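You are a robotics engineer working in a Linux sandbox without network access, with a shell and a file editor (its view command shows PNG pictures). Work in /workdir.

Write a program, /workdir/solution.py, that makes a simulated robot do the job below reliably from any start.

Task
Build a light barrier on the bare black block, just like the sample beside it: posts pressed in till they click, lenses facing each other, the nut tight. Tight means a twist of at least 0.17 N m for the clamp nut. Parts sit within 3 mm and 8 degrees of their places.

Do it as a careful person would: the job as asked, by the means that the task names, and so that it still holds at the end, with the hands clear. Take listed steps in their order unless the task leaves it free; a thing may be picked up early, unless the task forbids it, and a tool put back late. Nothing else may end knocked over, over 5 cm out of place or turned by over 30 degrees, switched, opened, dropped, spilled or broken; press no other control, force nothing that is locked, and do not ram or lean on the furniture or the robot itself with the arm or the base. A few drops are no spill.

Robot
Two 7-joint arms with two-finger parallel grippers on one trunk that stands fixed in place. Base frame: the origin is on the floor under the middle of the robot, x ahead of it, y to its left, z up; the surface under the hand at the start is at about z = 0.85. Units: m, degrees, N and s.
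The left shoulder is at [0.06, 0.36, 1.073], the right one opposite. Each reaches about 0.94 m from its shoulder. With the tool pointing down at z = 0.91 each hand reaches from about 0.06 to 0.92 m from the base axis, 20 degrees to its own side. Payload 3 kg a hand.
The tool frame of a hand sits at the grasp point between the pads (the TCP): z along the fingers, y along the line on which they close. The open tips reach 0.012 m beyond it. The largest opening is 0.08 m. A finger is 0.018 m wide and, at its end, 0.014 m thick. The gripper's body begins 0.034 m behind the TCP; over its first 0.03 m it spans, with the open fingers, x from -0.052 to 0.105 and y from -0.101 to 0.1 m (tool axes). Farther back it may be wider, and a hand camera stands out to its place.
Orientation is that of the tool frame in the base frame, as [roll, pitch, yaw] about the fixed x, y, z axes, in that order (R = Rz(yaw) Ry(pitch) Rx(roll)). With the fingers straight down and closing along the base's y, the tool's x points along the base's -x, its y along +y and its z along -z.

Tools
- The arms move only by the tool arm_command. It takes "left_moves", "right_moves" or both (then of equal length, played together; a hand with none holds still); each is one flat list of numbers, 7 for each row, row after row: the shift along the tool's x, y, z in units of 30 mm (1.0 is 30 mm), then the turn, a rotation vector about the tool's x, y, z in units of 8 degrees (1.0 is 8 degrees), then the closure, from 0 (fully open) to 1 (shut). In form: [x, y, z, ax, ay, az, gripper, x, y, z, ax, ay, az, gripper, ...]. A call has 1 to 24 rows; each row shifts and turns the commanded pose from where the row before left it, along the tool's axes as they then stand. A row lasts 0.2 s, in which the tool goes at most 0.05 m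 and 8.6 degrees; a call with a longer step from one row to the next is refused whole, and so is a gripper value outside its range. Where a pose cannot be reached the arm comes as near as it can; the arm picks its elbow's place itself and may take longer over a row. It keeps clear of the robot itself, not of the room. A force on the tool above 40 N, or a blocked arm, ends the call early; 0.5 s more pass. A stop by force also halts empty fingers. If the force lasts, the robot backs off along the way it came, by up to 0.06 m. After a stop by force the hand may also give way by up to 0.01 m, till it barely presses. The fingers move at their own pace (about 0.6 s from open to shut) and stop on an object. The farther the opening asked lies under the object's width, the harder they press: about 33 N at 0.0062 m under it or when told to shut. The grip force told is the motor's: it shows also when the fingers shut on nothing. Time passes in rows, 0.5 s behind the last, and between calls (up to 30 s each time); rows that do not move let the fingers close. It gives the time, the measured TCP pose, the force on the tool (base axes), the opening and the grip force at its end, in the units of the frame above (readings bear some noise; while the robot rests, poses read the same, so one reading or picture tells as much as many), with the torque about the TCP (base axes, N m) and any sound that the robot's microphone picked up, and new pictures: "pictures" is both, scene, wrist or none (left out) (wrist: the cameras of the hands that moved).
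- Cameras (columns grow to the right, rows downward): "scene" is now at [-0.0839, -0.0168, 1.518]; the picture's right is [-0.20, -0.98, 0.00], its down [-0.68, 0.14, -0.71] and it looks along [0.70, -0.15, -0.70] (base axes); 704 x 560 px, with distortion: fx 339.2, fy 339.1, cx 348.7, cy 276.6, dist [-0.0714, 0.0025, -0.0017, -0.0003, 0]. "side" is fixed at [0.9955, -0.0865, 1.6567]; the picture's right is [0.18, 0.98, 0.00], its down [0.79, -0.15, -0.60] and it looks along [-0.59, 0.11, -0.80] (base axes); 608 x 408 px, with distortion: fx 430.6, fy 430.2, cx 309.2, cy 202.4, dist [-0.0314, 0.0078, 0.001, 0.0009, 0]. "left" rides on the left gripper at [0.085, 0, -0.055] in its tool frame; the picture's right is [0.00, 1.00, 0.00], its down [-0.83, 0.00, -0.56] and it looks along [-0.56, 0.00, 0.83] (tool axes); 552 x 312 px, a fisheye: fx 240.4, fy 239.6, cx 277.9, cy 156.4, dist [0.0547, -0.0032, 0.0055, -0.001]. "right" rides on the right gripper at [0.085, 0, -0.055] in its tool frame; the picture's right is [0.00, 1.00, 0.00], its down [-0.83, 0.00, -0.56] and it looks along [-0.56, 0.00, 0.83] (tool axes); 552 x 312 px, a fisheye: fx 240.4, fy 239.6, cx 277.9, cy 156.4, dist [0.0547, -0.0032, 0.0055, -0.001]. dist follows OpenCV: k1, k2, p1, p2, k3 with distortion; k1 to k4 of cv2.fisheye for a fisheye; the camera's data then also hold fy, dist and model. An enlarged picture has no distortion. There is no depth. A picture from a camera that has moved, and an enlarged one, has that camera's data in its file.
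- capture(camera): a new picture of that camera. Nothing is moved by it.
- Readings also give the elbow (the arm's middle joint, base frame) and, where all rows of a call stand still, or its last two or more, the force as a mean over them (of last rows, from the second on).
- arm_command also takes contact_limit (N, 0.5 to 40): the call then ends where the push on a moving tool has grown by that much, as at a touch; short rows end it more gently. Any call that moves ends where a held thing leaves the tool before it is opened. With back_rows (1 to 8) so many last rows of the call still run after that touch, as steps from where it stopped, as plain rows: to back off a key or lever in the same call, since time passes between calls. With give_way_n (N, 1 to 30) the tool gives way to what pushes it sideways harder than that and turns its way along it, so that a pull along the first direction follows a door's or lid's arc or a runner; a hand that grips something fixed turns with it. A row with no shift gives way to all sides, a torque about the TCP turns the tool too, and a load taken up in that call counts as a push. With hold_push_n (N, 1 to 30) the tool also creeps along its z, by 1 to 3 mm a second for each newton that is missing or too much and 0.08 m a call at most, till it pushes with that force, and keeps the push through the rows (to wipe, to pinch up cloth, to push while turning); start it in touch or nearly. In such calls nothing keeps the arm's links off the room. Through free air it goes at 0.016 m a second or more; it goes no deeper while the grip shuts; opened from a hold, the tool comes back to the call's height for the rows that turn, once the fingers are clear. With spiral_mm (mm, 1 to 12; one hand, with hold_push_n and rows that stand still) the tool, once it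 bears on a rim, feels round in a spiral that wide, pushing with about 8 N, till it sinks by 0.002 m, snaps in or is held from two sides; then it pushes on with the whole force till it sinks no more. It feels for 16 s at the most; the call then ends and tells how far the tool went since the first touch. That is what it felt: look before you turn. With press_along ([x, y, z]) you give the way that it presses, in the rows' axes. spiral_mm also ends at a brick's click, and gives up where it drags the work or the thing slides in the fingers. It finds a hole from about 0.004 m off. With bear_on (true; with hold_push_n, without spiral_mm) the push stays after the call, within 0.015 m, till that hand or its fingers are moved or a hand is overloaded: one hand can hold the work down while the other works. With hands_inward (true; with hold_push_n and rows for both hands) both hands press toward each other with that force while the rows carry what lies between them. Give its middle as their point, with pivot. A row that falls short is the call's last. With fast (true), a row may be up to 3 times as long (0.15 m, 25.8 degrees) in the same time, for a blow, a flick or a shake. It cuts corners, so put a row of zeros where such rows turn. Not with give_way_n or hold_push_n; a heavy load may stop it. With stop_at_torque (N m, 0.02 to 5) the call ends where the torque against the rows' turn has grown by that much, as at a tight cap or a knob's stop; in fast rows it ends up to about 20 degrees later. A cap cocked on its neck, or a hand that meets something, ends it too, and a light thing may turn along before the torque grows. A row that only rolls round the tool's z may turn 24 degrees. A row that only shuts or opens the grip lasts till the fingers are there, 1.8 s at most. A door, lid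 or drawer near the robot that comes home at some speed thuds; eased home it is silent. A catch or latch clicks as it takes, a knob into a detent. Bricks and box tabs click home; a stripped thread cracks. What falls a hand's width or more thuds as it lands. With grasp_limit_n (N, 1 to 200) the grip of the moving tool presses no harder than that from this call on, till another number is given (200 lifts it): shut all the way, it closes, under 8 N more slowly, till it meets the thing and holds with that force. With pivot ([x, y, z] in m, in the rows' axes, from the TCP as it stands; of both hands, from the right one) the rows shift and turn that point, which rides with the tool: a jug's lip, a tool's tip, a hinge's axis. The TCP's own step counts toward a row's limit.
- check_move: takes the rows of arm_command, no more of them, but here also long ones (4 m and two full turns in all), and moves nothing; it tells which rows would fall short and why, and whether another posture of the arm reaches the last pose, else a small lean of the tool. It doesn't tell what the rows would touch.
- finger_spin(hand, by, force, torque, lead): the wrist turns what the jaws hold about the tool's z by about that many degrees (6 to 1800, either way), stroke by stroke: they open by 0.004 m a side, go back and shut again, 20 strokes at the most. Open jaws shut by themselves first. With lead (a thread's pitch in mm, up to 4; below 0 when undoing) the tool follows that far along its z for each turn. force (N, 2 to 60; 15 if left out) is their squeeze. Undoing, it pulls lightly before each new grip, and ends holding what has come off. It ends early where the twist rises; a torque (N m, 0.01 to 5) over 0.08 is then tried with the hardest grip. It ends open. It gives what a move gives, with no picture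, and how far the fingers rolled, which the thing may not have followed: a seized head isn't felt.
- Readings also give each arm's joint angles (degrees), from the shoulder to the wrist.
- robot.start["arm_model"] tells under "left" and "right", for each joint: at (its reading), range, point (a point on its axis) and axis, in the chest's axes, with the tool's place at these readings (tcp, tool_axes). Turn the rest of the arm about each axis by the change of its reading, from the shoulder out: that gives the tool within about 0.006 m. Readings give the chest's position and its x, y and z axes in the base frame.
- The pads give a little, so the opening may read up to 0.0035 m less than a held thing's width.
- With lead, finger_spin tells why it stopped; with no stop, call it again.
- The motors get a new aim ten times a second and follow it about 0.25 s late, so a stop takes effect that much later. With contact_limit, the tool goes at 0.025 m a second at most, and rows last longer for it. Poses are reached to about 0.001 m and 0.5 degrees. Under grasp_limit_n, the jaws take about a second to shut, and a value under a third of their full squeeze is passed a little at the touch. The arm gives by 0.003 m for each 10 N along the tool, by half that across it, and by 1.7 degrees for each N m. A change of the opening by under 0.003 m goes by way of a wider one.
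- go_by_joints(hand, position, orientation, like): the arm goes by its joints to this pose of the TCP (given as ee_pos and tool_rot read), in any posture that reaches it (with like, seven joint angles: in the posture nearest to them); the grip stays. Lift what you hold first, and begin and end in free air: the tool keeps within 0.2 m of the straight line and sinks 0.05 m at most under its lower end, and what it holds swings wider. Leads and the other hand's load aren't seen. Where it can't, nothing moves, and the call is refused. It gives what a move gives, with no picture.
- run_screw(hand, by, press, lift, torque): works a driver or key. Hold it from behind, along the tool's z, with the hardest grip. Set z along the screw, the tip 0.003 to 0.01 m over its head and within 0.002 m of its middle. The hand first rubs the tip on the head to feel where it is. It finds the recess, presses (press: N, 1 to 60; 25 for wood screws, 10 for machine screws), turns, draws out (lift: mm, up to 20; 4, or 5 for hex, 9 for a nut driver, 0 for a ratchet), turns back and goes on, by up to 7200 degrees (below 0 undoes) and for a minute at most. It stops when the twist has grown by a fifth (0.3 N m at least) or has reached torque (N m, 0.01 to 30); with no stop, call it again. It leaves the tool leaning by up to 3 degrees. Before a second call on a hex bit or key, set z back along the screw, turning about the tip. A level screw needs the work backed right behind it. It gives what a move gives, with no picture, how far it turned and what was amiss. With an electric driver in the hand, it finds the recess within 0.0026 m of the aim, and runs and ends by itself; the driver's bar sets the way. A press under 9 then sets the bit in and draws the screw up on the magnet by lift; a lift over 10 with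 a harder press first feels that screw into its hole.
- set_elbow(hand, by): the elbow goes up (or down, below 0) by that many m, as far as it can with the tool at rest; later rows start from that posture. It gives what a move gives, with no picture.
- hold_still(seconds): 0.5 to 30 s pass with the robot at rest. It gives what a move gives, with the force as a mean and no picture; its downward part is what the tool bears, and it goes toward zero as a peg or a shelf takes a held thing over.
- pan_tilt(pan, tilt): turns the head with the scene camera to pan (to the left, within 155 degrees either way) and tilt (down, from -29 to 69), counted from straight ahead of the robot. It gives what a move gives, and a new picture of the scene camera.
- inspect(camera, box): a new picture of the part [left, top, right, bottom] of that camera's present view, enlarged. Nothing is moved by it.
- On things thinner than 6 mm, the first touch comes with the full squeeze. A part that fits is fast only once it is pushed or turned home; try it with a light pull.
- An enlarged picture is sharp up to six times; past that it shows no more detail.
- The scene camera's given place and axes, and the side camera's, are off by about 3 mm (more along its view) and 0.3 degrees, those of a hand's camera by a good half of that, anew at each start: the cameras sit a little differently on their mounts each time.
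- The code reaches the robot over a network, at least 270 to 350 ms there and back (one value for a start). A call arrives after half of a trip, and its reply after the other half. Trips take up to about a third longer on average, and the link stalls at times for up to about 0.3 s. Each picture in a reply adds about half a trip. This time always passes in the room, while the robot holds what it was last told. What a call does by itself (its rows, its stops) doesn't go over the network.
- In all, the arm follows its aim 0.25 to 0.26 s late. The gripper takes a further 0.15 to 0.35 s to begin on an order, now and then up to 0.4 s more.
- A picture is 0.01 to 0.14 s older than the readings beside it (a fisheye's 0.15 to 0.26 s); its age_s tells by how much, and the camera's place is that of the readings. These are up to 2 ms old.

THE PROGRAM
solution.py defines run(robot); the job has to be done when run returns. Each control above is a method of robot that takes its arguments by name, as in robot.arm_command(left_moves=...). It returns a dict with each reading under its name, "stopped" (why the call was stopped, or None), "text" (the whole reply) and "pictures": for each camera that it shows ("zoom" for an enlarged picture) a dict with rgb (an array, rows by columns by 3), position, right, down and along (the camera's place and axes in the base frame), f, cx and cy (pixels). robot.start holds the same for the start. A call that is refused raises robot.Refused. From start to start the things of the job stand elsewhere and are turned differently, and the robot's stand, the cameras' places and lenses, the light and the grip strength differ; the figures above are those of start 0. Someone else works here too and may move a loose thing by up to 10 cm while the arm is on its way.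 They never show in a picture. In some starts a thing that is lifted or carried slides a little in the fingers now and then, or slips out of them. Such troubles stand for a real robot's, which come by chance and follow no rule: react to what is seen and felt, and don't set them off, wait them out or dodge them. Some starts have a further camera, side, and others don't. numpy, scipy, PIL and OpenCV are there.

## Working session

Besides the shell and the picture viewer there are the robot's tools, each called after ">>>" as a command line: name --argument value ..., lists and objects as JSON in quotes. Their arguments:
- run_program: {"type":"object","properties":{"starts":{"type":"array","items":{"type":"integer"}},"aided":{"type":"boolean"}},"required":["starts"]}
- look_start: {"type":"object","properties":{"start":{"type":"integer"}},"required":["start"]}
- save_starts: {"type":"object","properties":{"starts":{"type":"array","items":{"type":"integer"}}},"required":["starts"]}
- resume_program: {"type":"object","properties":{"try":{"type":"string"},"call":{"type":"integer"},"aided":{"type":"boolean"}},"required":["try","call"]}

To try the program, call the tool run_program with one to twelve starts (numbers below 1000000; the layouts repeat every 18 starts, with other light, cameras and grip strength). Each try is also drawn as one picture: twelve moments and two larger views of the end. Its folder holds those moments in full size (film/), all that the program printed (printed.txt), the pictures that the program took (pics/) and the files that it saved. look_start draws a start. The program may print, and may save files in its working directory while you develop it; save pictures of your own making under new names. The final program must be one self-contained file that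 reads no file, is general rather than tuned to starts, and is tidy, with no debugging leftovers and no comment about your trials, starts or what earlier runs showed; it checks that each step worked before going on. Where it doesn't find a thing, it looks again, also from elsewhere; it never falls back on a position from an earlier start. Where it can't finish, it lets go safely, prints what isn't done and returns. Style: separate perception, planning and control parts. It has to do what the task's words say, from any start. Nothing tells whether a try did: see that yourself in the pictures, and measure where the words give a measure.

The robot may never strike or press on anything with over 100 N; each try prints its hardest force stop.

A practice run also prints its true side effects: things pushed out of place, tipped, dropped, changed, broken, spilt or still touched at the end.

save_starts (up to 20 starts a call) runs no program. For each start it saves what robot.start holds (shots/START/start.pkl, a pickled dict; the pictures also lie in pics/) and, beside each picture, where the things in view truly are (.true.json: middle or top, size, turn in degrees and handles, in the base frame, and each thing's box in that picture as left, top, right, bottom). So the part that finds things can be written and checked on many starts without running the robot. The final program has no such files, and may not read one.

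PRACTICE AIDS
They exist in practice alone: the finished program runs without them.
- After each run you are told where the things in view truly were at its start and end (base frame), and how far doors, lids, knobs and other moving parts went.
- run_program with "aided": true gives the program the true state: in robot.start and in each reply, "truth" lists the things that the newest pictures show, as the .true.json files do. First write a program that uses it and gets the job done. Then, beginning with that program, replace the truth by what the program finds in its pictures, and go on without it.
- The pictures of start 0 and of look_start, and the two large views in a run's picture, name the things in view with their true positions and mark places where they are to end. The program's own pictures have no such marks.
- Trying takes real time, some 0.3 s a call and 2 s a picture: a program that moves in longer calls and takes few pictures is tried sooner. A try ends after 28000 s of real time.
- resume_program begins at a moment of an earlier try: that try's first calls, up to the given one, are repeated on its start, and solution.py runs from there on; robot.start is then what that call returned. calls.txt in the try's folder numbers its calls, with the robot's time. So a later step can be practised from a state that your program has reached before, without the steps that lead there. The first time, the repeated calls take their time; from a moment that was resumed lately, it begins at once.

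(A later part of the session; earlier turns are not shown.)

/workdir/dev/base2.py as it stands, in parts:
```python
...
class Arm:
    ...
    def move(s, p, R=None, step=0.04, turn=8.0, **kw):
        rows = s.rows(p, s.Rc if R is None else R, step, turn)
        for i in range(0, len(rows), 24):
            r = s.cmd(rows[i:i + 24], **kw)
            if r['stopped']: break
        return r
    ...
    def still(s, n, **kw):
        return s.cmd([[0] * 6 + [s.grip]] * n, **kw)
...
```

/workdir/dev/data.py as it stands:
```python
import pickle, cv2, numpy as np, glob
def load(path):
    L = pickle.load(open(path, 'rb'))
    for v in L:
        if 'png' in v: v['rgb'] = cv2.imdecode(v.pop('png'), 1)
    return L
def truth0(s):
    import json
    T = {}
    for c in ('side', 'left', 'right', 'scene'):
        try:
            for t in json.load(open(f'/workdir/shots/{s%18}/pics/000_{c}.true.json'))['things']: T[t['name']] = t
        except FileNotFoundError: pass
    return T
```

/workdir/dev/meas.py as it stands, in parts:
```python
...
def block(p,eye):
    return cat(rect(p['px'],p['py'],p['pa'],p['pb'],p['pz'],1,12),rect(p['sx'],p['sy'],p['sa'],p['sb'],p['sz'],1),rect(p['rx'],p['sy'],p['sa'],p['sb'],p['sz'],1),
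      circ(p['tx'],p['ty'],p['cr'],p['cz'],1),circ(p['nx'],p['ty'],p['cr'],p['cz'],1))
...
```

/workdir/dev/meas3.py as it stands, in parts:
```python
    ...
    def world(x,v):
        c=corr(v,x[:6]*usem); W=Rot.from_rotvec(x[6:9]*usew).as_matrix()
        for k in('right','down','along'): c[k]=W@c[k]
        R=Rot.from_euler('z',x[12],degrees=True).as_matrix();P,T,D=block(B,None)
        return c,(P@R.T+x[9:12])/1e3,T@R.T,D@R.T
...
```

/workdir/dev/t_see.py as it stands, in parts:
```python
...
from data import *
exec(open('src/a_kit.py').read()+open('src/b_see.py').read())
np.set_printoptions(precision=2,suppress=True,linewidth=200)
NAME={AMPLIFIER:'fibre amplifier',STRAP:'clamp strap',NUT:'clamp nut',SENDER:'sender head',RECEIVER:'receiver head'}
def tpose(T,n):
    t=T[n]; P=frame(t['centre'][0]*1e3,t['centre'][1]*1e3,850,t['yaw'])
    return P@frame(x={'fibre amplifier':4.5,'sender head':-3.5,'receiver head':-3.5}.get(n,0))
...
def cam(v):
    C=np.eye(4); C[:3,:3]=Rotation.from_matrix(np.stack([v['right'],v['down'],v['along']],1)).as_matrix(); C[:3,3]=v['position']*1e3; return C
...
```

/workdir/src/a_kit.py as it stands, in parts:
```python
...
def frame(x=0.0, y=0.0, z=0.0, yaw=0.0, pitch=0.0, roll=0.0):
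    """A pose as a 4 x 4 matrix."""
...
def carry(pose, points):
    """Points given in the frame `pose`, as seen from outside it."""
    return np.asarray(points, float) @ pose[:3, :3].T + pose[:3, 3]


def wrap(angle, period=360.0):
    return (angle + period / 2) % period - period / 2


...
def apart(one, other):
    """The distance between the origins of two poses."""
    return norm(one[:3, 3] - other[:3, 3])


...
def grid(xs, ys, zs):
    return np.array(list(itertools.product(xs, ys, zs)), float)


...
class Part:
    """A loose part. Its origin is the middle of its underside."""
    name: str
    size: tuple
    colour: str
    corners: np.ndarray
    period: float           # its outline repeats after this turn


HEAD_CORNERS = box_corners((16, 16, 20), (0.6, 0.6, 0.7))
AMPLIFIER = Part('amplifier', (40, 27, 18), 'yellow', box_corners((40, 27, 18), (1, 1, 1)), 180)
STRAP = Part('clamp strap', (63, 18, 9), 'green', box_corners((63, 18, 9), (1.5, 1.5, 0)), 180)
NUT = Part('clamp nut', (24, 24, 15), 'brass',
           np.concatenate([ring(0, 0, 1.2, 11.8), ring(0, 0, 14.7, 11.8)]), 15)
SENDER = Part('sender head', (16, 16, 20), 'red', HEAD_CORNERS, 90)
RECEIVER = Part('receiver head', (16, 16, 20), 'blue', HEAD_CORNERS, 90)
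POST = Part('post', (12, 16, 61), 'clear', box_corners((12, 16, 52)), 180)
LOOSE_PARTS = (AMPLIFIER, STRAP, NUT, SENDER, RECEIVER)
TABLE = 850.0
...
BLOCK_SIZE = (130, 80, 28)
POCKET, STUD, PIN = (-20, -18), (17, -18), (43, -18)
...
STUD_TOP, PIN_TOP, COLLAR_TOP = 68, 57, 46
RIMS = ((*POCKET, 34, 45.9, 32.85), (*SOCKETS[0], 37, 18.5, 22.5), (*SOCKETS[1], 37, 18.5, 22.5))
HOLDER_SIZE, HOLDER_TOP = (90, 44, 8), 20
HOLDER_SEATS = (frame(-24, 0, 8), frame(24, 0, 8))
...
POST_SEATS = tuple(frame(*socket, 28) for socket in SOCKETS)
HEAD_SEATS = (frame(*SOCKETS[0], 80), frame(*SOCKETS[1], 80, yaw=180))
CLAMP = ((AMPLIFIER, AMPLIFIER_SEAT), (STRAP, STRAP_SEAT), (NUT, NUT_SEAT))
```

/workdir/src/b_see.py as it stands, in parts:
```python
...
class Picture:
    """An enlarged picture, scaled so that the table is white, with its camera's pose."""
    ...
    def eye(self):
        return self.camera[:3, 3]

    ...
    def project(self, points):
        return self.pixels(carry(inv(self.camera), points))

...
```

```bash
cd /workdir && cat > src/c_plan.py <<'E'


# ======================================================================================
# Planning
# ======================================================================================

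SHOULDERS = {'left': np.array([60, 360, 1073.0]), 'right': np.array([60, -360, 1073.0])}
MIRROR = {'left': 1, 'right': -1}
FINGERS_DOWN = frame(pitch=180)
CAMERA_MOUNT = frame(85, 0, -55, yaw=90, roll=-34.235)
WIND_LIMIT = 147            # how far the last joint may turn from the middle of its range
OPEN = 80.0
FINGER_ROOM = 12            # how much wider than a part the fingers open


def tool_pose(x, y, z, heading, lean=0.0):
    """Fingers down and leaning towards `heading`, which is also the way the hand's camera looks."""
    return frame(x, y, z, heading, -lean) @ FINGERS_DOWN


def raised(pose, height):
    return frame(z=height) @ pose


def heading_of(tool):
    return np.degrees(np.arctan2(-tool[0, 1], tool[1, 1]))


def bearing(side, point):
    return np.degrees(np.arctan2(*(point[:2] - SHOULDERS[side][:2])[::-1]))


def wind_of(side, tool):
    """About how far the last joint stands from the middle of its range."""
    return wrap(MIRROR[side] * (heading_of(tool) - bearing(side, tool[:3, 3])) + 45)


def heading_at(side, point, wind):
    return bearing(side, point) + MIRROR[side] * (wind - 45)


def strain(side, tool):
    """How awkward a pose is for an arm: 0 where it is easy, infinite where it is out of reach."""
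    axis = tool[:3, 2]
    reach = tool[:3, 3] - 207 * axis - SHOULDERS[side]
    outward = reach - (reach @ axis) * axis
    outward /= norm(outward)
    stretch = norm(reach - 88 * outward)
    roll = np.degrees(np.arctan2(-outward @ tool[:3, 1], -outward @ tool[:3, 0]))
    wind = max(abs(wrap(MIRROR[side] * roll + 45)), abs(wind_of(side, tool)))
    if not 235 < stretch < 708 or wind > WIND_LIMIT:
        return np.inf
    return max(stretch - 675, 270 - stretch, 0) / 25 + max(wind - 125, 0) / 20


def hand_boxes(opening):
    """The room that a hand takes up, as (low, high) corners in the tool's frame: fingers, then body."""
    pad = opening / 2
    fingers = [((-9, pad, -10), (9, pad + 14, 12)), ((-11, pad, -34), (11, pad + 26, -10))]
    fingers += [((x0, -y1, z0), (x1, -y0, z1)) for (x0, y0, z0), (x1, y1, z1) in fingers]
    body = [((-32, -102, -130), (32, 102, -34)), ((-52, -45, -130), (0, 45, -34)), ((0, -28, -130), (106, 28, -34))]
    return np.array(fingers + body, float)


def corners_of(box):
    return grid(*zip(*box))


def part_box(part):
    length, width, height = part.size
    return np.array([(-length / 2, -width / 2, 0), (length / 2, width / 2, height)])


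def surface(box, spacing=5.0):
    """Points all over a box."""
    axes = [np.linspace(low, high, int((high - low) / spacing) + 2) for low, high in zip(*box)]
    points = np.stack(np.meshgrid(*axes), -1).reshape(-1, 3)
    return points[(np.isclose(points, box[0]) | np.isclose(points, box[1])).any(1)]


def column(x, y, top, length, width):
    return np.array([(x - length / 2, y - width / 2, 0), (x + length / 2, y + width / 2, top)])


def gap(points, pose, boxes):
    """The least distance from points to boxes that are given in the frame `pose`."""
    local = carry(inv(pose), points)
    local = local[np.abs(local).max(1) < 140][:, None]
    outside = np.maximum(np.maximum(boxes[:, 0] - local, local - boxes[:, 1]), 0)
    return np.sqrt((outside ** 2).sum(-1).min(initial=900.0))


def headroom(pose, boxes):
    """How high above the table the lowest corner of these boxes is."""
    return pose[2, 3] + np.minimum(boxes[:, 0] * pose[2, :3], boxes[:, 1] * pose[2, :3]).sum(1).min() - TABLE


BLOCK_POINTS = np.concatenate([surface(column(0, 0, BLOCK_SIZE[2], *BLOCK_SIZE[:2]), 7),
                               surface(column(*STUD, STUD_TOP, 6, 6)), surface(column(*PIN, PIN_TOP, 6, 6))]
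                              + [surface(column(*rim)) for rim in RIMS])
HOLDER_POINTS = np.concatenate([surface(column(0, 0, HOLDER_SIZE[2], *HOLDER_SIZE[:2]))]
                               + [surface(column(*seat[:2, 3], HOLDER_TOP, 20, 24)) for seat in HOLDER_SEATS])
PART_POINTS = {part: surface(part_box(part)) for part in LOOSE_PARTS + (POST,)}


@dataclass
class World:
    """What is known of the things on the table."""
    block: np.ndarray = None
    sample: np.ndarray = None
    holder: np.ndarray = None
    design: list = field(default_factory=list)      # the (part, seat) pairs that the sample shows
    mounted: list = field(default_factory=list)     # those of them that are on the block
    loose: dict = field(default_factory=dict)       # part: its pose on the table
    stocked: list = field(default_factory=lambda: list(HOLDER_SEATS))
    bare_table: np.ndarray = None                   # points with nothing but table round them

    def placed(self):
        """Every part that is not in a hand, with its pose."""
        parts = list(self.loose.items())
        for base, seats in ((self.block, self.mounted), (self.sample, self.design),
                            (self.holder, [(POST, seat) for seat in self.stocked])):
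            parts += [(part, base @ seat) for part, seat in seats if base is not None]
        return parts

    def obstacles(self, but=None):
        """Points on everything, but for the part that stands at the pose `but`."""
        bases = ((self.block, BLOCK_POINTS), (self.sample, BLOCK_POINTS), (self.holder, HOLDER_POINTS))
        points = [carry(pose, shape) for pose, shape in bases if pose is not None]
        points += [carry(pose, PART_POINTS[part]) for part, pose in self.placed()
                   if but is None or apart(pose, but) > 3]
        return np.concatenate(points)

    def bodies(self, but=None):
        """The corners of everything that may hide something, but for the part at the pose `but`."""
        return [carry(pose, part.corners) for part, pose in self.placed()
                if part is not POST and (but is None or apart(pose, but) > 3)]


def between(side, start, end, step=40.0, turn=8.0):
    """Poses on the straight way from `start` to `end`, turning the way that the wrist allows."""
    winds = wind_of(side, start), wind_of(side, end)
    leans = [Rotation.from_matrix((frame(yaw=-heading_of(pose)) @ pose)[:3, :3]) for pose in (start, end)]
    change = (leans[1] * leans[0].inv()).as_rotvec()
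    swing = MIRROR[side] * (winds[1] - winds[0]) + bearing(side, end[:3, 3]) - bearing(side, start[:3, 3])
    count = int(max(apart(start, end) / step, np.hypot(swing, np.degrees(norm(change))) / turn)) + 1
    poses = []
    for share in np.arange(1, count + 1) / count:
        pose = frame(*(start[:3, 3] + share * (end[:3, 3] - start[:3, 3])), heading_of(start) + share * swing)
        pose[:3, :3] = pose[:3, :3] @ (Rotation.from_rotvec(share * change) * leans[0]).as_matrix()
        poses.append(pose)
    return poses


def plan_route(side, start, goal, obstacles, opening, load=None):
    """Waypoints up, across and down, as low as is clear of things and of the cables on the table.

    `load` is the part in the hand and its pose in the tool's frame.
    """
    boxes = hand_boxes(opening)

    def clear(tool):
        shapes = [(tool, boxes)] + ([(tool @ load[1], part_box(load[0])[None])] if load else [])
        return all(headroom(*shape) > 20 and gap(obstacles, *shape) > 11 for shape in shapes)

    for height in np.arange(min(start[2, 3], goal[2, 3]), TABLE + 250, 8):
        ends = [raised(pose, max(height - pose[2, 3], 0)) for pose in (start, goal)]
        if all(map(clear, ends)) and all(map(clear, between(side, *ends, 12, 7))):
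            return [ends[0], ends[1], goal]
    return [goal]


def plan_look(side, point, heading, height, obstacles):
    """A pose, turned as nearly to `heading` as may be, from which a hand sees the point, or None."""
    boxes = hand_boxes(OPEN)
    toward = SHOULDERS[side][:2] - point[:2]
    others = obstacles[norm(obstacles - point, axis=1) > 30] - point
    options = itertools.product(range(-180, 180, 15), (0, 25, 50, 75, 100, 130, -30, -60))
    for turn, back in sorted(options, key=lambda option: abs(option[0]) + abs(option[1])):
        tool = tool_pose(*(point[:2] + back * toward / norm(toward)), point[2] + height, heading + turn)
        if strain(side, raised(tool, 40)) == np.inf or strain(side, tool) == np.inf:
            continue
        while gap(obstacles, tool, boxes) < 12:
            tool = raised(tool, 8)
        camera = tool @ CAMERA_MOUNT
        right, down, along = carry(inv(camera), point)
        sight = (camera[:3, 3] - point) / norm(camera[:3, 3] - point)
        depth = others @ sight
        blocked = (depth > 0) & (norm(others - depth[:, None] * sight, axis=1) < 12)
        if abs(right) < 0.5 * along and -0.3 < down / along < 0.33 and not blocked.any():
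            return tool
    return None


@dataclass
class Grasp:
    in_part: np.ndarray     # the tool's pose in the part's frame
    width: float
    cost: float


# For each part: how high above its underside the fingertips stay, the turns of the hand against
# it, and the shifts along it.
HOLDS = {
    AMPLIFIER: (8, (0, 180), (0, -8, 8)),
    STRAP: (1.5, (0, 180), (0, -10, 10, -20, 20)),
    NUT: (3, range(0, 360, 15), (0,)),
    SENDER: (4, (0, 180), (0,)),
    RECEIVER: (4, (0, 180), (0,)),
    POST: (32, (0, 180, 90, 270), (0,)),
}


def grasps_of(part):
    tips, turns, shifts = HOLDS[part]
    grasps = []
    for turn, shift, lean in itertools.product(turns, shifts, (0, 8, -8, 15, -15, 22, -22, 30, -30)):
        height = tips + 12 * np.cos(np.radians(lean)) + 9 * abs(np.sin(np.radians(lean)))
        crosswise = part is POST and turn % 180 == 90
        width = part.size[0 if crosswise else 1]
        cost = (abs(lean) + 5 * bool(lean)) / 8 + abs(shift) / 8 + crosswise
        grasps.append(Grasp(tool_pose(shift, 0, height, turn, lean), width, cost))
    return sorted(grasps, key=lambda grasp: grasp.cost)


GRASPS = {part: grasps_of(part) for part in HOLDS}


def awkwardness(side, tool, width, obstacles, margin):
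    """How awkward it is to come down to this pose round a part; infinite if it cannot be done."""
    cost = max(strain(side, tool), strain(side, raised(tool, max(TABLE + 125 - tool[2, 3], 0))))
    boxes = hand_boxes(width + FINGER_ROOM)
    if cost == np.inf or headroom(tool, boxes[:4]) < 0.5 or headroom(tool, boxes[4:]) < 6:
        return np.inf
    fingers, body = gap(obstacles, tool, boxes[:4]), gap(obstacles, tool, boxes[4:])
    if fingers < margin or body < 3.5:
        return np.inf
    return cost + max(10 - body, 0) / 3 + max(2 * margin - fingers, 0) / 2


@dataclass
class Transfer:
    side: str
    grasp: Grasp
    target: np.ndarray      # where the part goes
    cost: float


def plan_transfer(part, source, targets, obstacles, side_costs):
    """The easiest way to take a part from `source` to one of `targets` with one grasp, or None."""
    best = Transfer(None, None, None, np.inf)
    for (side, side_cost), grasp in itertools.product(side_costs.items(), GRASPS[part]):
        cost = side_cost + grasp.cost
        if cost >= best.cost:
            continue
        pick = source @ grasp.in_part
        cost += awkwardness(side, pick, grasp.width, obstacles, 3)
        for target in targets if cost < best.cost else ():
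            place = target @ grasp.in_part
            total = (cost + awkwardness(side, place, grasp.width, obstacles, 1.2)
                     + abs(wind_of(side, place) - wind_of(side, pick)) / 400)
            if total < best.cost:
                best = Transfer(side, grasp, target, total)
    return best if best.side else None


def alike(part, pose):
    """The poses that put a part in the same place."""
    turns = {NUT: range(0, 360, 30), POST: (0, 180)}.get(part, (0,))
    return [pose @ frame(yaw=turn) for turn in turns]


def free_spots(world, obstacles, near):
    """Bare places on the table, the nearest first."""
    spots = world.bare_table[np.argsort(norm(world.bare_table - near, axis=1))]
    return (spot for spot in spots if norm(obstacles[:, :2] - spot[:2], axis=1).min() > 48)


def plan_relay(part, source, targets, world, side_costs):
    """A transfer to a bare place from which one more transfer takes the part to a target, or None."""
    obstacles = world.obstacles(but=source)
    best, cost = None, np.inf
    for spot in itertools.islice(free_spots(world, obstacles, (source[:3, 3] + targets[0][:3, 3]) / 2), 0, 48, 4):
        for yaw in range(0, 360, 45):
            stop = frame(*spot, yaw)
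            second = plan_transfer(part, stop, targets, obstacles, side_costs)
            first = second and plan_transfer(part, source, [stop], obstacles, side_costs)
            if first and first.cost + second.cost < cost:
                best, cost = first, first.cost + second.cost
        if cost < 4:
            break
    return best
E
cat > dev/t_plan.py <<'E'
from t_see import *
exec(open('src/c_plan.py').read())
print(CAMERA_MOUNT[:3,:3].T)
def world0(s):
    T=truth0(s)
    if 'post holder' not in T: T['post holder']=dict(centre=[.778,-.079],yaw=-45)
    w=World(tpose(T,'barrier block'),tpose(T,'sample barrier'),tpose(T,'post holder'))
    w.design=list(CLAMP)+[(POST,x) for x in POST_SEATS]+list(zip((SENDER,RECEIVER),HEAD_SEATS))
    w.loose={q:tpose(T,NAME[q]) for q in LOOSE_PARTS}
    w.bare_table=grid(range(400,800,20),range(-150,150,20),[850])
    return w
for s in range(18):
    w=world0(s); side='left'; out=[]; t0=time.time()
    for part,seat in w.design:
        costs={k:0 if k==side else 1.5 for k in SHOULDERS}
        srcs=[w.holder@x for x in w.stocked] if part is POST else [w.loose[part]]
        P=[(plan_transfer(part,S,alike(part,w.block@seat),w.obstacles(S),costs),i) for i,S in enumerate(srcs)]
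        P=[p for p in P if p[0]]
        if not P:
            r=plan_relay(part,srcs[0],alike(part,w.block@seat),w,costs); out.append(f'{part.name[:3]} RELAY {r and (r.side,round(r.cost,1))}'); i=0
        else:
            p,i=min(P,key=lambda p:p[0].cost); side=p.side
            lean=np.degrees(np.arccos(-p.grasp.in_part[2,2]))
            out.append(f"{part.name[-3:] if 'clamp' in part.name else part.name[:3]} {side[0].upper()}{p.cost:.1f}"+(f' l{lean:.0f}' if lean>1 else '')+(f' s{p.grasp.in_part[0,3]:.0f}' if p.grasp.in_part[0,3] else ''))
        if part is POST: del w.stocked[i]
        else: del w.loose[part]
        w.mounted.append((part,seat))
    print(s,' | '.join(out),'%.1fs'%(time.time()-t0))
E
python3 dev/t_plan.py
```

```text
Still running in the background as job /tmp/bash_jobs.1000/52a8a8ec2caf (pid 2397).
```

```bash
cd /workdir && kill -- -$(cat /tmp/bash_jobs.1000/52a8a8ec2caf/pid); cat /tmp/bash_jobs.1000/52a8a8ec2caf/stdout; timeout 30 python3 -u dev/t_plan.py
```

```text
[[ 0.    1.    0.  ]
 [-0.83  0.   -0.56]
 [-0.56  0.    0.83]]
0 amp L0.6 | rap L0.3 | nut L0.0 | pos L0.2 | pos L1.5 | sen L2.9 l15 | rec R1.5 1.0s
1 amp L0.6 | rap R2.4 | nut R0.0 | pos R0.1 | pos R1.1 | sen R0.0 | rec RELAY None 15.1s
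```

```bash
cd /workdir && python3 - <<'E'
s=open('src/a_kit.py').read()
s=s.replace('''    period: float           # its outline repeats after this turn
''','''    period: float           # its outline repeats after this turn
    nose: float = 0         # how far a lens or a gland stands out along x

    @property
    def box(self):
        length, width, height = self.size
        return np.array([(-length / 2 + min(self.nose, 0), -width / 2, 0),
                         (length / 2 + max(self.nose, 0), width / 2, height)])
''')
s=s.replace("(1, 1, 1)), 180)","(1, 1, 1)), 180, -9)").replace("HEAD_CORNERS, 90)","HEAD_CORNERS, 90, 7)")
open('src/a_kit.py','w').write(s)
s=open('src/c_plan.py').read()
a=s.index("def part_box"); b=s.index("def surface")
s=s[:a]+s[b:]
s=s.replace("part_box(load[0])[None]","load[0].box[None]").replace("surface(part_box(part))","surface(part.box)")
a=s.index("@dataclass\nclass Grasp")
s=s[:a]+'''@dataclass
class Grasp:
    in_part: np.ndarray     # the tool's pose in the part's frame
    width: float
    cost: float


# For each part: how high above its underside the fingertips may stay, how far off its middle they
# may hold it, and the cost of closing them along its x instead of its y.
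HOLDS = {
    AMPLIFIER: ((8, 11), (0, -8, 8), 4),
    STRAP: ((1.5, 4), (0, -10, 10, -20, 20), 4),
    NUT: ((3, 8), (0,), 0),
    SENDER: ((4, 10), (0,), 9),
    RECEIVER: ((4, 10), (0,), 9),
    POST: ((32, 40), (0,), 1),
}


def grasps_of(part):
    levels, shifts, crosswise_cost = HOLDS[part]
    low, high = part.box[:, 0]
    ways = [(turn, shift, part.size[1], abs(shift) / 8)
            for turn in (range(0, 360, 15) if part is NUT else (0, 180)) for shift in shifts]
    if part is not NUT:
        ways += [(turn, (low + high) / 2, high - low, crosswise_cost) for turn in (90, 270)]
    grasps = []
    for (turn, shift, width, cost), level, lean in itertools.product(ways, levels, (0, 8, -8, 15, -15, 22, -22, 30, -30)):
        height = level + 12 * np.cos(np.radians(lean)) + 9 * abs(np.sin(np.radians(lean)))
        cost += (abs(lean) + 5 * bool(lean)) / 8 + 1.2 * (level > levels[0])
        grasps.append(Grasp(tool_pose(shift, 0, height, turn, lean), width, cost))
    return sorted(grasps, key=lambda grasp: grasp.cost)


GRASPS = {part: grasps_of(part) for part in HOLDS}


def awkwardness(side, tool, width, obstacles, margin):
    """How awkward it is to come down to this pose round a part; infinite if it cannot be done."""
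    cost = max(strain(side, tool), strain(side, raised(tool, max(TABLE + 125 - tool[2, 3], 0))))
    boxes = hand_boxes(width + FINGER_ROOM)
    if cost == np.inf or headroom(tool, boxes[:4]) < 0.5 or headroom(tool, boxes[4:]) < 6:
        return np.inf
    room = gaps(obstacles, tool, boxes)
    fingers, body = room[:4].min(), room[4:].min()
    if fingers < margin or body < 3.5:
        return np.inf
    return cost + max(10 - body, 0) / 3 + max(2 * margin - fingers, 0) / 2


@dataclass
class Transfer:
    side: str
    grasp: Grasp
    source: np.ndarray
    target: np.ndarray
    cost: float


def possible_picks(source, grasps, obstacles, side_costs):
    """Yields (side, grasp, cost) for each way to take the part at `source`, the plainest first."""
    for grasp, (side, side_cost) in itertools.product(grasps, side_costs.items()):
        cost = side_cost + grasp.cost + awkwardness(side, source @ grasp.in_part, grasp.width, obstacles, 3)
        if cost < np.inf:
            yield side, grasp, cost


def best_transfer(source, picks, targets, obstacles):
    """The easiest way to take a part from `source` to one of `targets` with one of the picks, or None."""
    best = Transfer(None, None, source, None, np.inf)
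    for side, grasp, cost in picks:
        if grasp.cost >= best.cost:
            break
        for target in targets if cost < best.cost else ():
            place = target @ grasp.in_part
            total = (cost + awkwardness(side, place, grasp.width, obstacles, 1.2)
                     + abs(wind_of(side, place) - wind_of(side, source @ grasp.in_part)) / 400)
            if total < best.cost:
                best = Transfer(side, grasp, source, target, total)
    return best if best.side else None


def alike(part, pose):
    """The poses that put a part in the same place."""
    turns = {NUT: range(0, 360, 45), POST: (0, 180)}.get(part, (0,))
    return [pose @ frame(yaw=turn) for turn in turns]


def free_spots(world, obstacles, near):
    """Bare places on the table, some way apart, the nearest first."""
    chosen = []
    for spot in world.bare_table[np.argsort(norm(world.bare_table - near, axis=1))]:
        if all(norm(spot - other) > 35 for other in chosen) and norm(obstacles[:, :2] - spot[:2], axis=1).min() > 48:
            chosen.append(spot)
            yield spot


def plan_relay(part, source, targets, world, side_costs):
    """A transfer to a bare place, chosen so that a second one takes the part to a target, or None.

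    Its cost is that of both.
    """
    obstacles = world.obstacles(but=source)
    picks = list(itertools.islice(possible_picks(source, GRASPS[part], obstacles, side_costs), 16))
    plain = [grasp for grasp in GRASPS[part] if grasp.cost < 1.7][:8]
    relays = []
    for spot in itertools.islice(free_spots(world, obstacles, (source[:3, 3] + targets[0][:3, 3]) / 2), 16):
        for yaw in range(0, 360, 45):
            stop = frame(*spot, yaw)
            first = best_transfer(source, picks, [stop], obstacles)
            second = first and best_transfer(stop, possible_picks(stop, plain, obstacles, side_costs), targets, obstacles)
            if second:
                first.cost += second.cost
                relays.append(first)
        if not picks or any(relay.cost < min(pick[2] for pick in picks) + 2.5 for relay in relays):
            break
    return min(relays, key=lambda relay: relay.cost, default=None)


def plan_step(part, sources, seat, world, side_costs):
    """The next transfer that brings a part towards its seat on the block, or None."""
    targets = alike(part, world.block @ seat)
    options = []
    for source in sources:
        obstacles = world.obstacles(but=source)
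        picks = possible_picks(source, GRASPS[part], obstacles, side_costs)
        options.append(best_transfer(source, picks, targets, obstacles))
    best = min(filter(None, options), key=lambda transfer: transfer.cost, default=None)
    if best is None or (part is not POST and best.cost > 6.5):
        relay = plan_relay(part, sources[0], targets, world, side_costs)
        if relay and (best is None or relay.cost + 2 < best.cost):
            return relay
    return best
'''
a=s.index("def gap("); b=s.index("def headroom")
s=s[:a]+'''def gaps(points, pose, boxes):
    """The least distance, up to 30, from the points to each of the boxes given in the frame `pose`."""
    points = points[points[:, 2] > TABLE + headroom(pose, boxes) - 30]
    local = (points - pose[:3, 3]) @ pose[:3, :3]
    local = local[((local > boxes[:, 0].min(0) - 30) & (local < boxes[:, 1].max(0) + 30)).all(1)][:, None]
    outside = np.maximum(np.maximum(boxes[:, 0] - local, local - boxes[:, 1]), 0)
    return np.sqrt(np.einsum('pbk,pbk->pb', outside, outside).min(0, initial=900.0))


'''+s[b:]
s=s.replace("gap(obstacles, *shape) > 11","gaps(obstacles, *shape).min() > 11").replace("while gap(obstacles, tool, boxes) < 12","while gaps(obstacles, tool, boxes).min() < 12")
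s=s.replace('''    """Points all over a box."""''','''    """Points on the sides and the top of a box."""''').replace("(np.isclose(points, box[0]) | np.isclose(points, box[1]))","(np.isclose(points, box[0] - [0, 0, 1]) | np.isclose(points, box[1]))")
open('src/c_plan.py','w').write(s)
E
cat > dev/t_plan.py <<'E'
from t_see import *
exec(open('src/c_plan.py').read())
def world0(s,rng=None):
    T=truth0(s)
    if 'post holder' not in T: T['post holder']=dict(centre=[.778,-.079],yaw=-45)
    w=World(tpose(T,'barrier block'),tpose(T,'sample barrier'),tpose(T,'post holder'))
    w.design=list(CLAMP)+[(POST,x) for x in POST_SEATS]+list(zip((SENDER,RECEIVER),HEAD_SEATS))
    w.loose={q:tpose(T,NAME[q]) for q in LOOSE_PARTS}
    c=np.array(T['seat cable plug']['centre'][:2])*1e3; n=np.array([1,1])/2**.5
    g=grid(range(200,950,12),range(-350,350,12),[850]); d=(c-g[:,:2])@n; e=(c-g[:,:2])@[n[0],-n[1]]
    w.bare_table=g[(d>190)&(d<345)&(e<130)]
    for q in LOOSE_PARTS if rng else ():
        old=w.loose.pop(q); O=w.obstacles()
        while True:
            P=frame(*(old[:2,3]+rng.uniform(-70,70,2)),850,rng.uniform(0,360)); d=(c-P[:2,3])@n
            if 180<d<380 and P[0,3]<860 and gaps(O,P,q.box[None]+[[0,0,0],[0,0,100]]).min()>18: break
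        w.loose[q]=P
    return w
def sim(s,w):
    side='left'; out=[]; t0=time.time()
    for part,seat in w.design:
        for k in range(3):
            costs={k:0 if k==side else 1.5 for k in SHOULDERS}
            srcs=[w.holder@x for x in w.stocked] if part is POST else [w.loose[part]]
            p=plan_step(part,srcs,seat,w,costs); nm=part.name[-3:] if 'clamp' in part.name else part.name[:3]
            if p is None: out.append(nm+' NONE'); break
            side=p.side; G=p.grasp.in_part; lean=np.degrees(np.arccos(-G[2,2])); rel=apart(p.target,w.block@seat)>1
            out.append(f"{nm} {side[0].upper()}{p.cost:.1f}"+(f' l{lean:.0f}' if lean>1 else '')+(' X' if p.grasp.width!=part.size[1] else f' s{G[0,3]:.0f}' if G[0,3] else '')+(' RELAY' if rel else ''))
            if not rel: break
            if part is POST: break
            w.loose[part]=p.target
        if part is POST: del w.stocked[int(p is not None and apart(p.source,w.holder@w.stocked[0])>1)]
        else: del w.loose[part]
        w.mounted.append((part,seat))
    return out,time.time()-t0
if __name__=='__main__':
  if len(sys.argv)==1:
    for s in range(18):
        out,t=sim(s,world0(s)); print(s,' | '.join(out),'%.1fs'%t)
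  else:
    rng=np.random.default_rng(1); n=0
    for s in range(int(sys.argv[1])):
        out,t=sim(s,world0(s,rng)); b=[o for o in out if 'NONE' in o or 'RELAY' in o or (' X' in o and 'pos' not in o)]
        if b: print(s,b,'%.0fs'%t,end='; ')
E
timeout 200 python3 -u dev/t_plan.py
```

```text
0 amp L0.6 | rap L0.3 | nut L0.0 | pos L0.2 | pos L1.5 | sen L2.9 l15 | rec R1.5 0.3s
1 amp L1.1 | rap R2.4 | nut R0.0 | pos R0.1 | pos R1.1 | sen R0.0 | rec R9.8 X 2.0s
2 amp L2.6 s8 | rap L0.2 | nut L1.5 | pos L1.2 | pos L0.2 | sen L0.2 | rec L5.5 l30 RELAY | rec L0.4 1.0s
3 amp L2.6 s-8 | rap L1.3 | nut L0.1 | pos L0.0 | pos L0.2 | sen R1.8 | rec R0.3 0.2s
4 amp L7.3 X RELAY | amp R1.9 | rap R4.7 s-20 | nut R0.1 | pos R0.3 | pos R1.3 | sen R0.5 | rec R1.9 l8 1.5s
5 amp L1.0 s8 | rap R2.5 | nut R0.0 | pos R0.1 | pos R0.3 | sen R0.1 | rec R1.6 0.3s
6 amp NONE | rap L3.2 l8 s10 | nut NONE | pos L2.4 | pos R3.0 | sen R4.1 l8 | rec R5.8 l15 6.4s
7 amp L1.3 s8 | rap L0.2 | nut L1.5 | pos L1.1 | pos R5.5 l15 X | sen NONE | rec R2.5 RELAY | rec L1.8 1.1s
8 amp R2.3 RELAY | amp L2.1 | rap L4.7 l8 s20 | nut L0.1 | pos L0.0 | pos L0.2 | sen R1.9 RELAY | sen L1.8 | rec NONE 1.8s
9 amp L2.9 l8 s8 | rap L5.9 X | nut L0.1 | pos L1.0 | pos L3.6 l8 | sen L4.8 l22 | rec R1.8 RELAY | rec L1.8 0.9s
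10 amp NONE | rap R4.6 s20 | nut R0.0 | pos R0.3 | pos R1.2 | sen R2.1 | rec R0.9 3.8s
11 amp L0.4 | rap R2.3 | nut R0.0 | pos R0.0 | pos R0.2 | sen L7.9 l30 | rec L0.1 0.6s
12 amp L0.5 | rap L5.3 l8 s20 | nut L1.7 l8 | pos L1.3 | pos L0.3 | sen L0.0 | rec L4.6 l15 0.8s
13 amp L0.5 | rap L0.8 | nut L1.4 | pos L1.1 | pos L0.3 | sen L6.2 l8 | rec L0.1 0.9s
14 amp L1.1 | rap L0.2 | nut L2.6 l15 | pos L1.2 | pos L0.9 | sen R1.7 | rec R8.2 l22 1.0s
15 amp L6.4 X RELAY | amp L1.7 | rap L4.1 l15 | nut L1.4 | pos L0.0 | pos L0.2 | sen L1.4 | rec L6.6 l30 2.3s
16 amp NONE | rap L4.1 s20 | nut L0.6 | pos L0.7 | pos R1.9 | sen R1.3 | rec R1.0 3.3s
17 amp L0.5 | rap L1.1 | nut NONE | pos R1.8 | pos R2.0 | sen R11.5 l8 X | rec R1.3 2.5s
```

```bash
cd /workdir && cat > dev/ex6.py <<'E'

def run(robot):
    L, Rr = Arm(robot, 'left'), Arm(robot, 'right')
    log = []
    Rr.move(np.array([0.40, -0.40, 1.15]), down(0))
    L.grip = 0.6
    P = np.array([0.36, 0.0, 1.25])
    robot.pan_tilt(pan=0, tilt=28)
    def shot(tag):
        r = robot.inspect(camera='scene', box=[222, 150, 482, 410]); v = dict(r['pictures']['zoom']); v['p'], v['R'] = L.p.copy(), L.R.copy(); log.append(v)
    for yaw, tilt in ((0, 0), (-90, 0), (-180, 0)):
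        L.move(P, down(yaw) if yaw > -180 else down(-135)); L.move(P, down(yaw)); L.still(1); shot('h')
    L.move(P, down(-90)); L.move(P, down(0))
    # fingers pointing sideways, body seen edge-on and flat
    R = Rot.from_euler('x', -80, degrees=True).as_matrix() @ down(0)
    P = np.array([0.40, -0.04, 1.25])
    L.move(P, R); L.still(1); shot('s')
    L.move(P, R @ Rot.from_euler('z', 60, degrees=True).as_matrix()); L.still(1); shot('s')
    L.move(P, R @ Rot.from_euler('z', -30, degrees=True).as_matrix()); L.still(1); shot('s')
    pickle.dump(log, open('log.pkl', 'wb'))
E
cat dev/base2.py dev/ex6.py > solution.py
```

```text
(no output)
```

>>> run_program --starts '[1]'

```text
start 1: the program ran to its end; ended at 41 s after 25 calls; force stops 0; side effects: none; picture: runs/014_start1/film.png
truly, at the start (base frame, m): barrier block middle [0.512, 0.095, 0.884], turned -46.0 degrees; sender head middle [0.372, 0.059, 0.86], turned -31.0 degrees; receiver head middle [0.617, 0.017, 0.86], turned 53.0 degrees; fibre amplifier middle [0.391, 0.144, 0.859], turned -169.0 degrees; clamp strap middle [0.683, -0.108, 0.854], turned 94.0 degrees; acrylic post middle [0.694, 0.039, 0.888], turned -28.0 degrees; acrylic post middle [0.737, 0.016, 0.888], turned -28.0 degrees; clamp nut middle [0.572, -0.034, 0.857], turned -136.0 degrees; controller power switch middle [0.699, 0.417, 0.973], turned to 18.0 degrees (shut -18.0, open 18.0); zero button middle [0.767, 0.343, 0.959], slid to -0.0 (shut 0.0, open 0.003); bulb test button middle [0.813, 0.297, 0.959], slid to -0.0 (shut 0.0, open 0.003); seat cable plug middle [0.701, 0.302, 0.878], turned -45.0 degrees; gate cable plug middle [0.653, 0.349, 0.878], turned -45.0 degrees; holder cable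 plug middle [0.748, 0.254, 0.878], turned -45.0 degrees; sample barrier middle [0.457, 0.263, 0.9], turned -22.0 degrees; post holder middle [0.715, 0.028, 0.86], turned -28.0 degrees
truly, at the end (base frame, m): barrier block middle [0.512, 0.095, 0.884], turned -46.0 degrees; sender head middle [0.372, 0.059, 0.86], turned -31.0 degrees; receiver head middle [0.617, 0.017, 0.86], turned 53.0 degrees; fibre amplifier middle [0.391, 0.144, 0.859], turned -169.0 degrees; clamp strap middle [0.683, -0.108, 0.854], turned 94.0 degrees; acrylic post middle [0.694, 0.039, 0.888], turned -28.0 degrees; acrylic post middle [0.737, 0.016, 0.888], turned -28.0 degrees; clamp nut middle [0.572, -0.034, 0.857], turned -136.0 degrees
truly, parts that move: controller power switch turns from -18 (shut) to 18 (open) degrees: 18 at the start, 18 to 18 on the way, 18 at the end; zero button slides from 0 (shut) to 3 (open) mm: -0 at the start, -0 to -0 on the way, -0 at the end; bulb test button slides from 0 (shut) to 3 (open) mm: -0 at the start, -0 to -0 on the way, -0 at the end
```

```bash
cd /workdir && cat > dev/t4.py <<'E'
from t_see import *
exec(open('src/c_plan.py').read())
out=[]
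for v in pickle.load(open('runs/014_start1/log.pkl','rb')):
    p=Picture(v,cam(v),255); T=np.eye(4); T[:3,:3]=v['R']; T[:3,3]=v['p']*1e3; im=v['rgb'].copy()
    for b in hand_boxes(32):
        c=corners_of(b); uv=p.project(carry(T,c))
        for i,j in itertools.combinations(range(8),2):
            if (c[i]!=c[j]).sum()==1: cv2.line(im,tuple(uv[i].astype(int)),tuple(uv[j].astype(int)),(255,0,0),1)
    out.append(im[40:660,20:680])
cv2.imwrite('pics/a.png',np.vstack([np.hstack(out[:3]),np.hstack(out[3:])])[...,::-1])
E
python3 dev/t4.py
```

```text
(no output)
```

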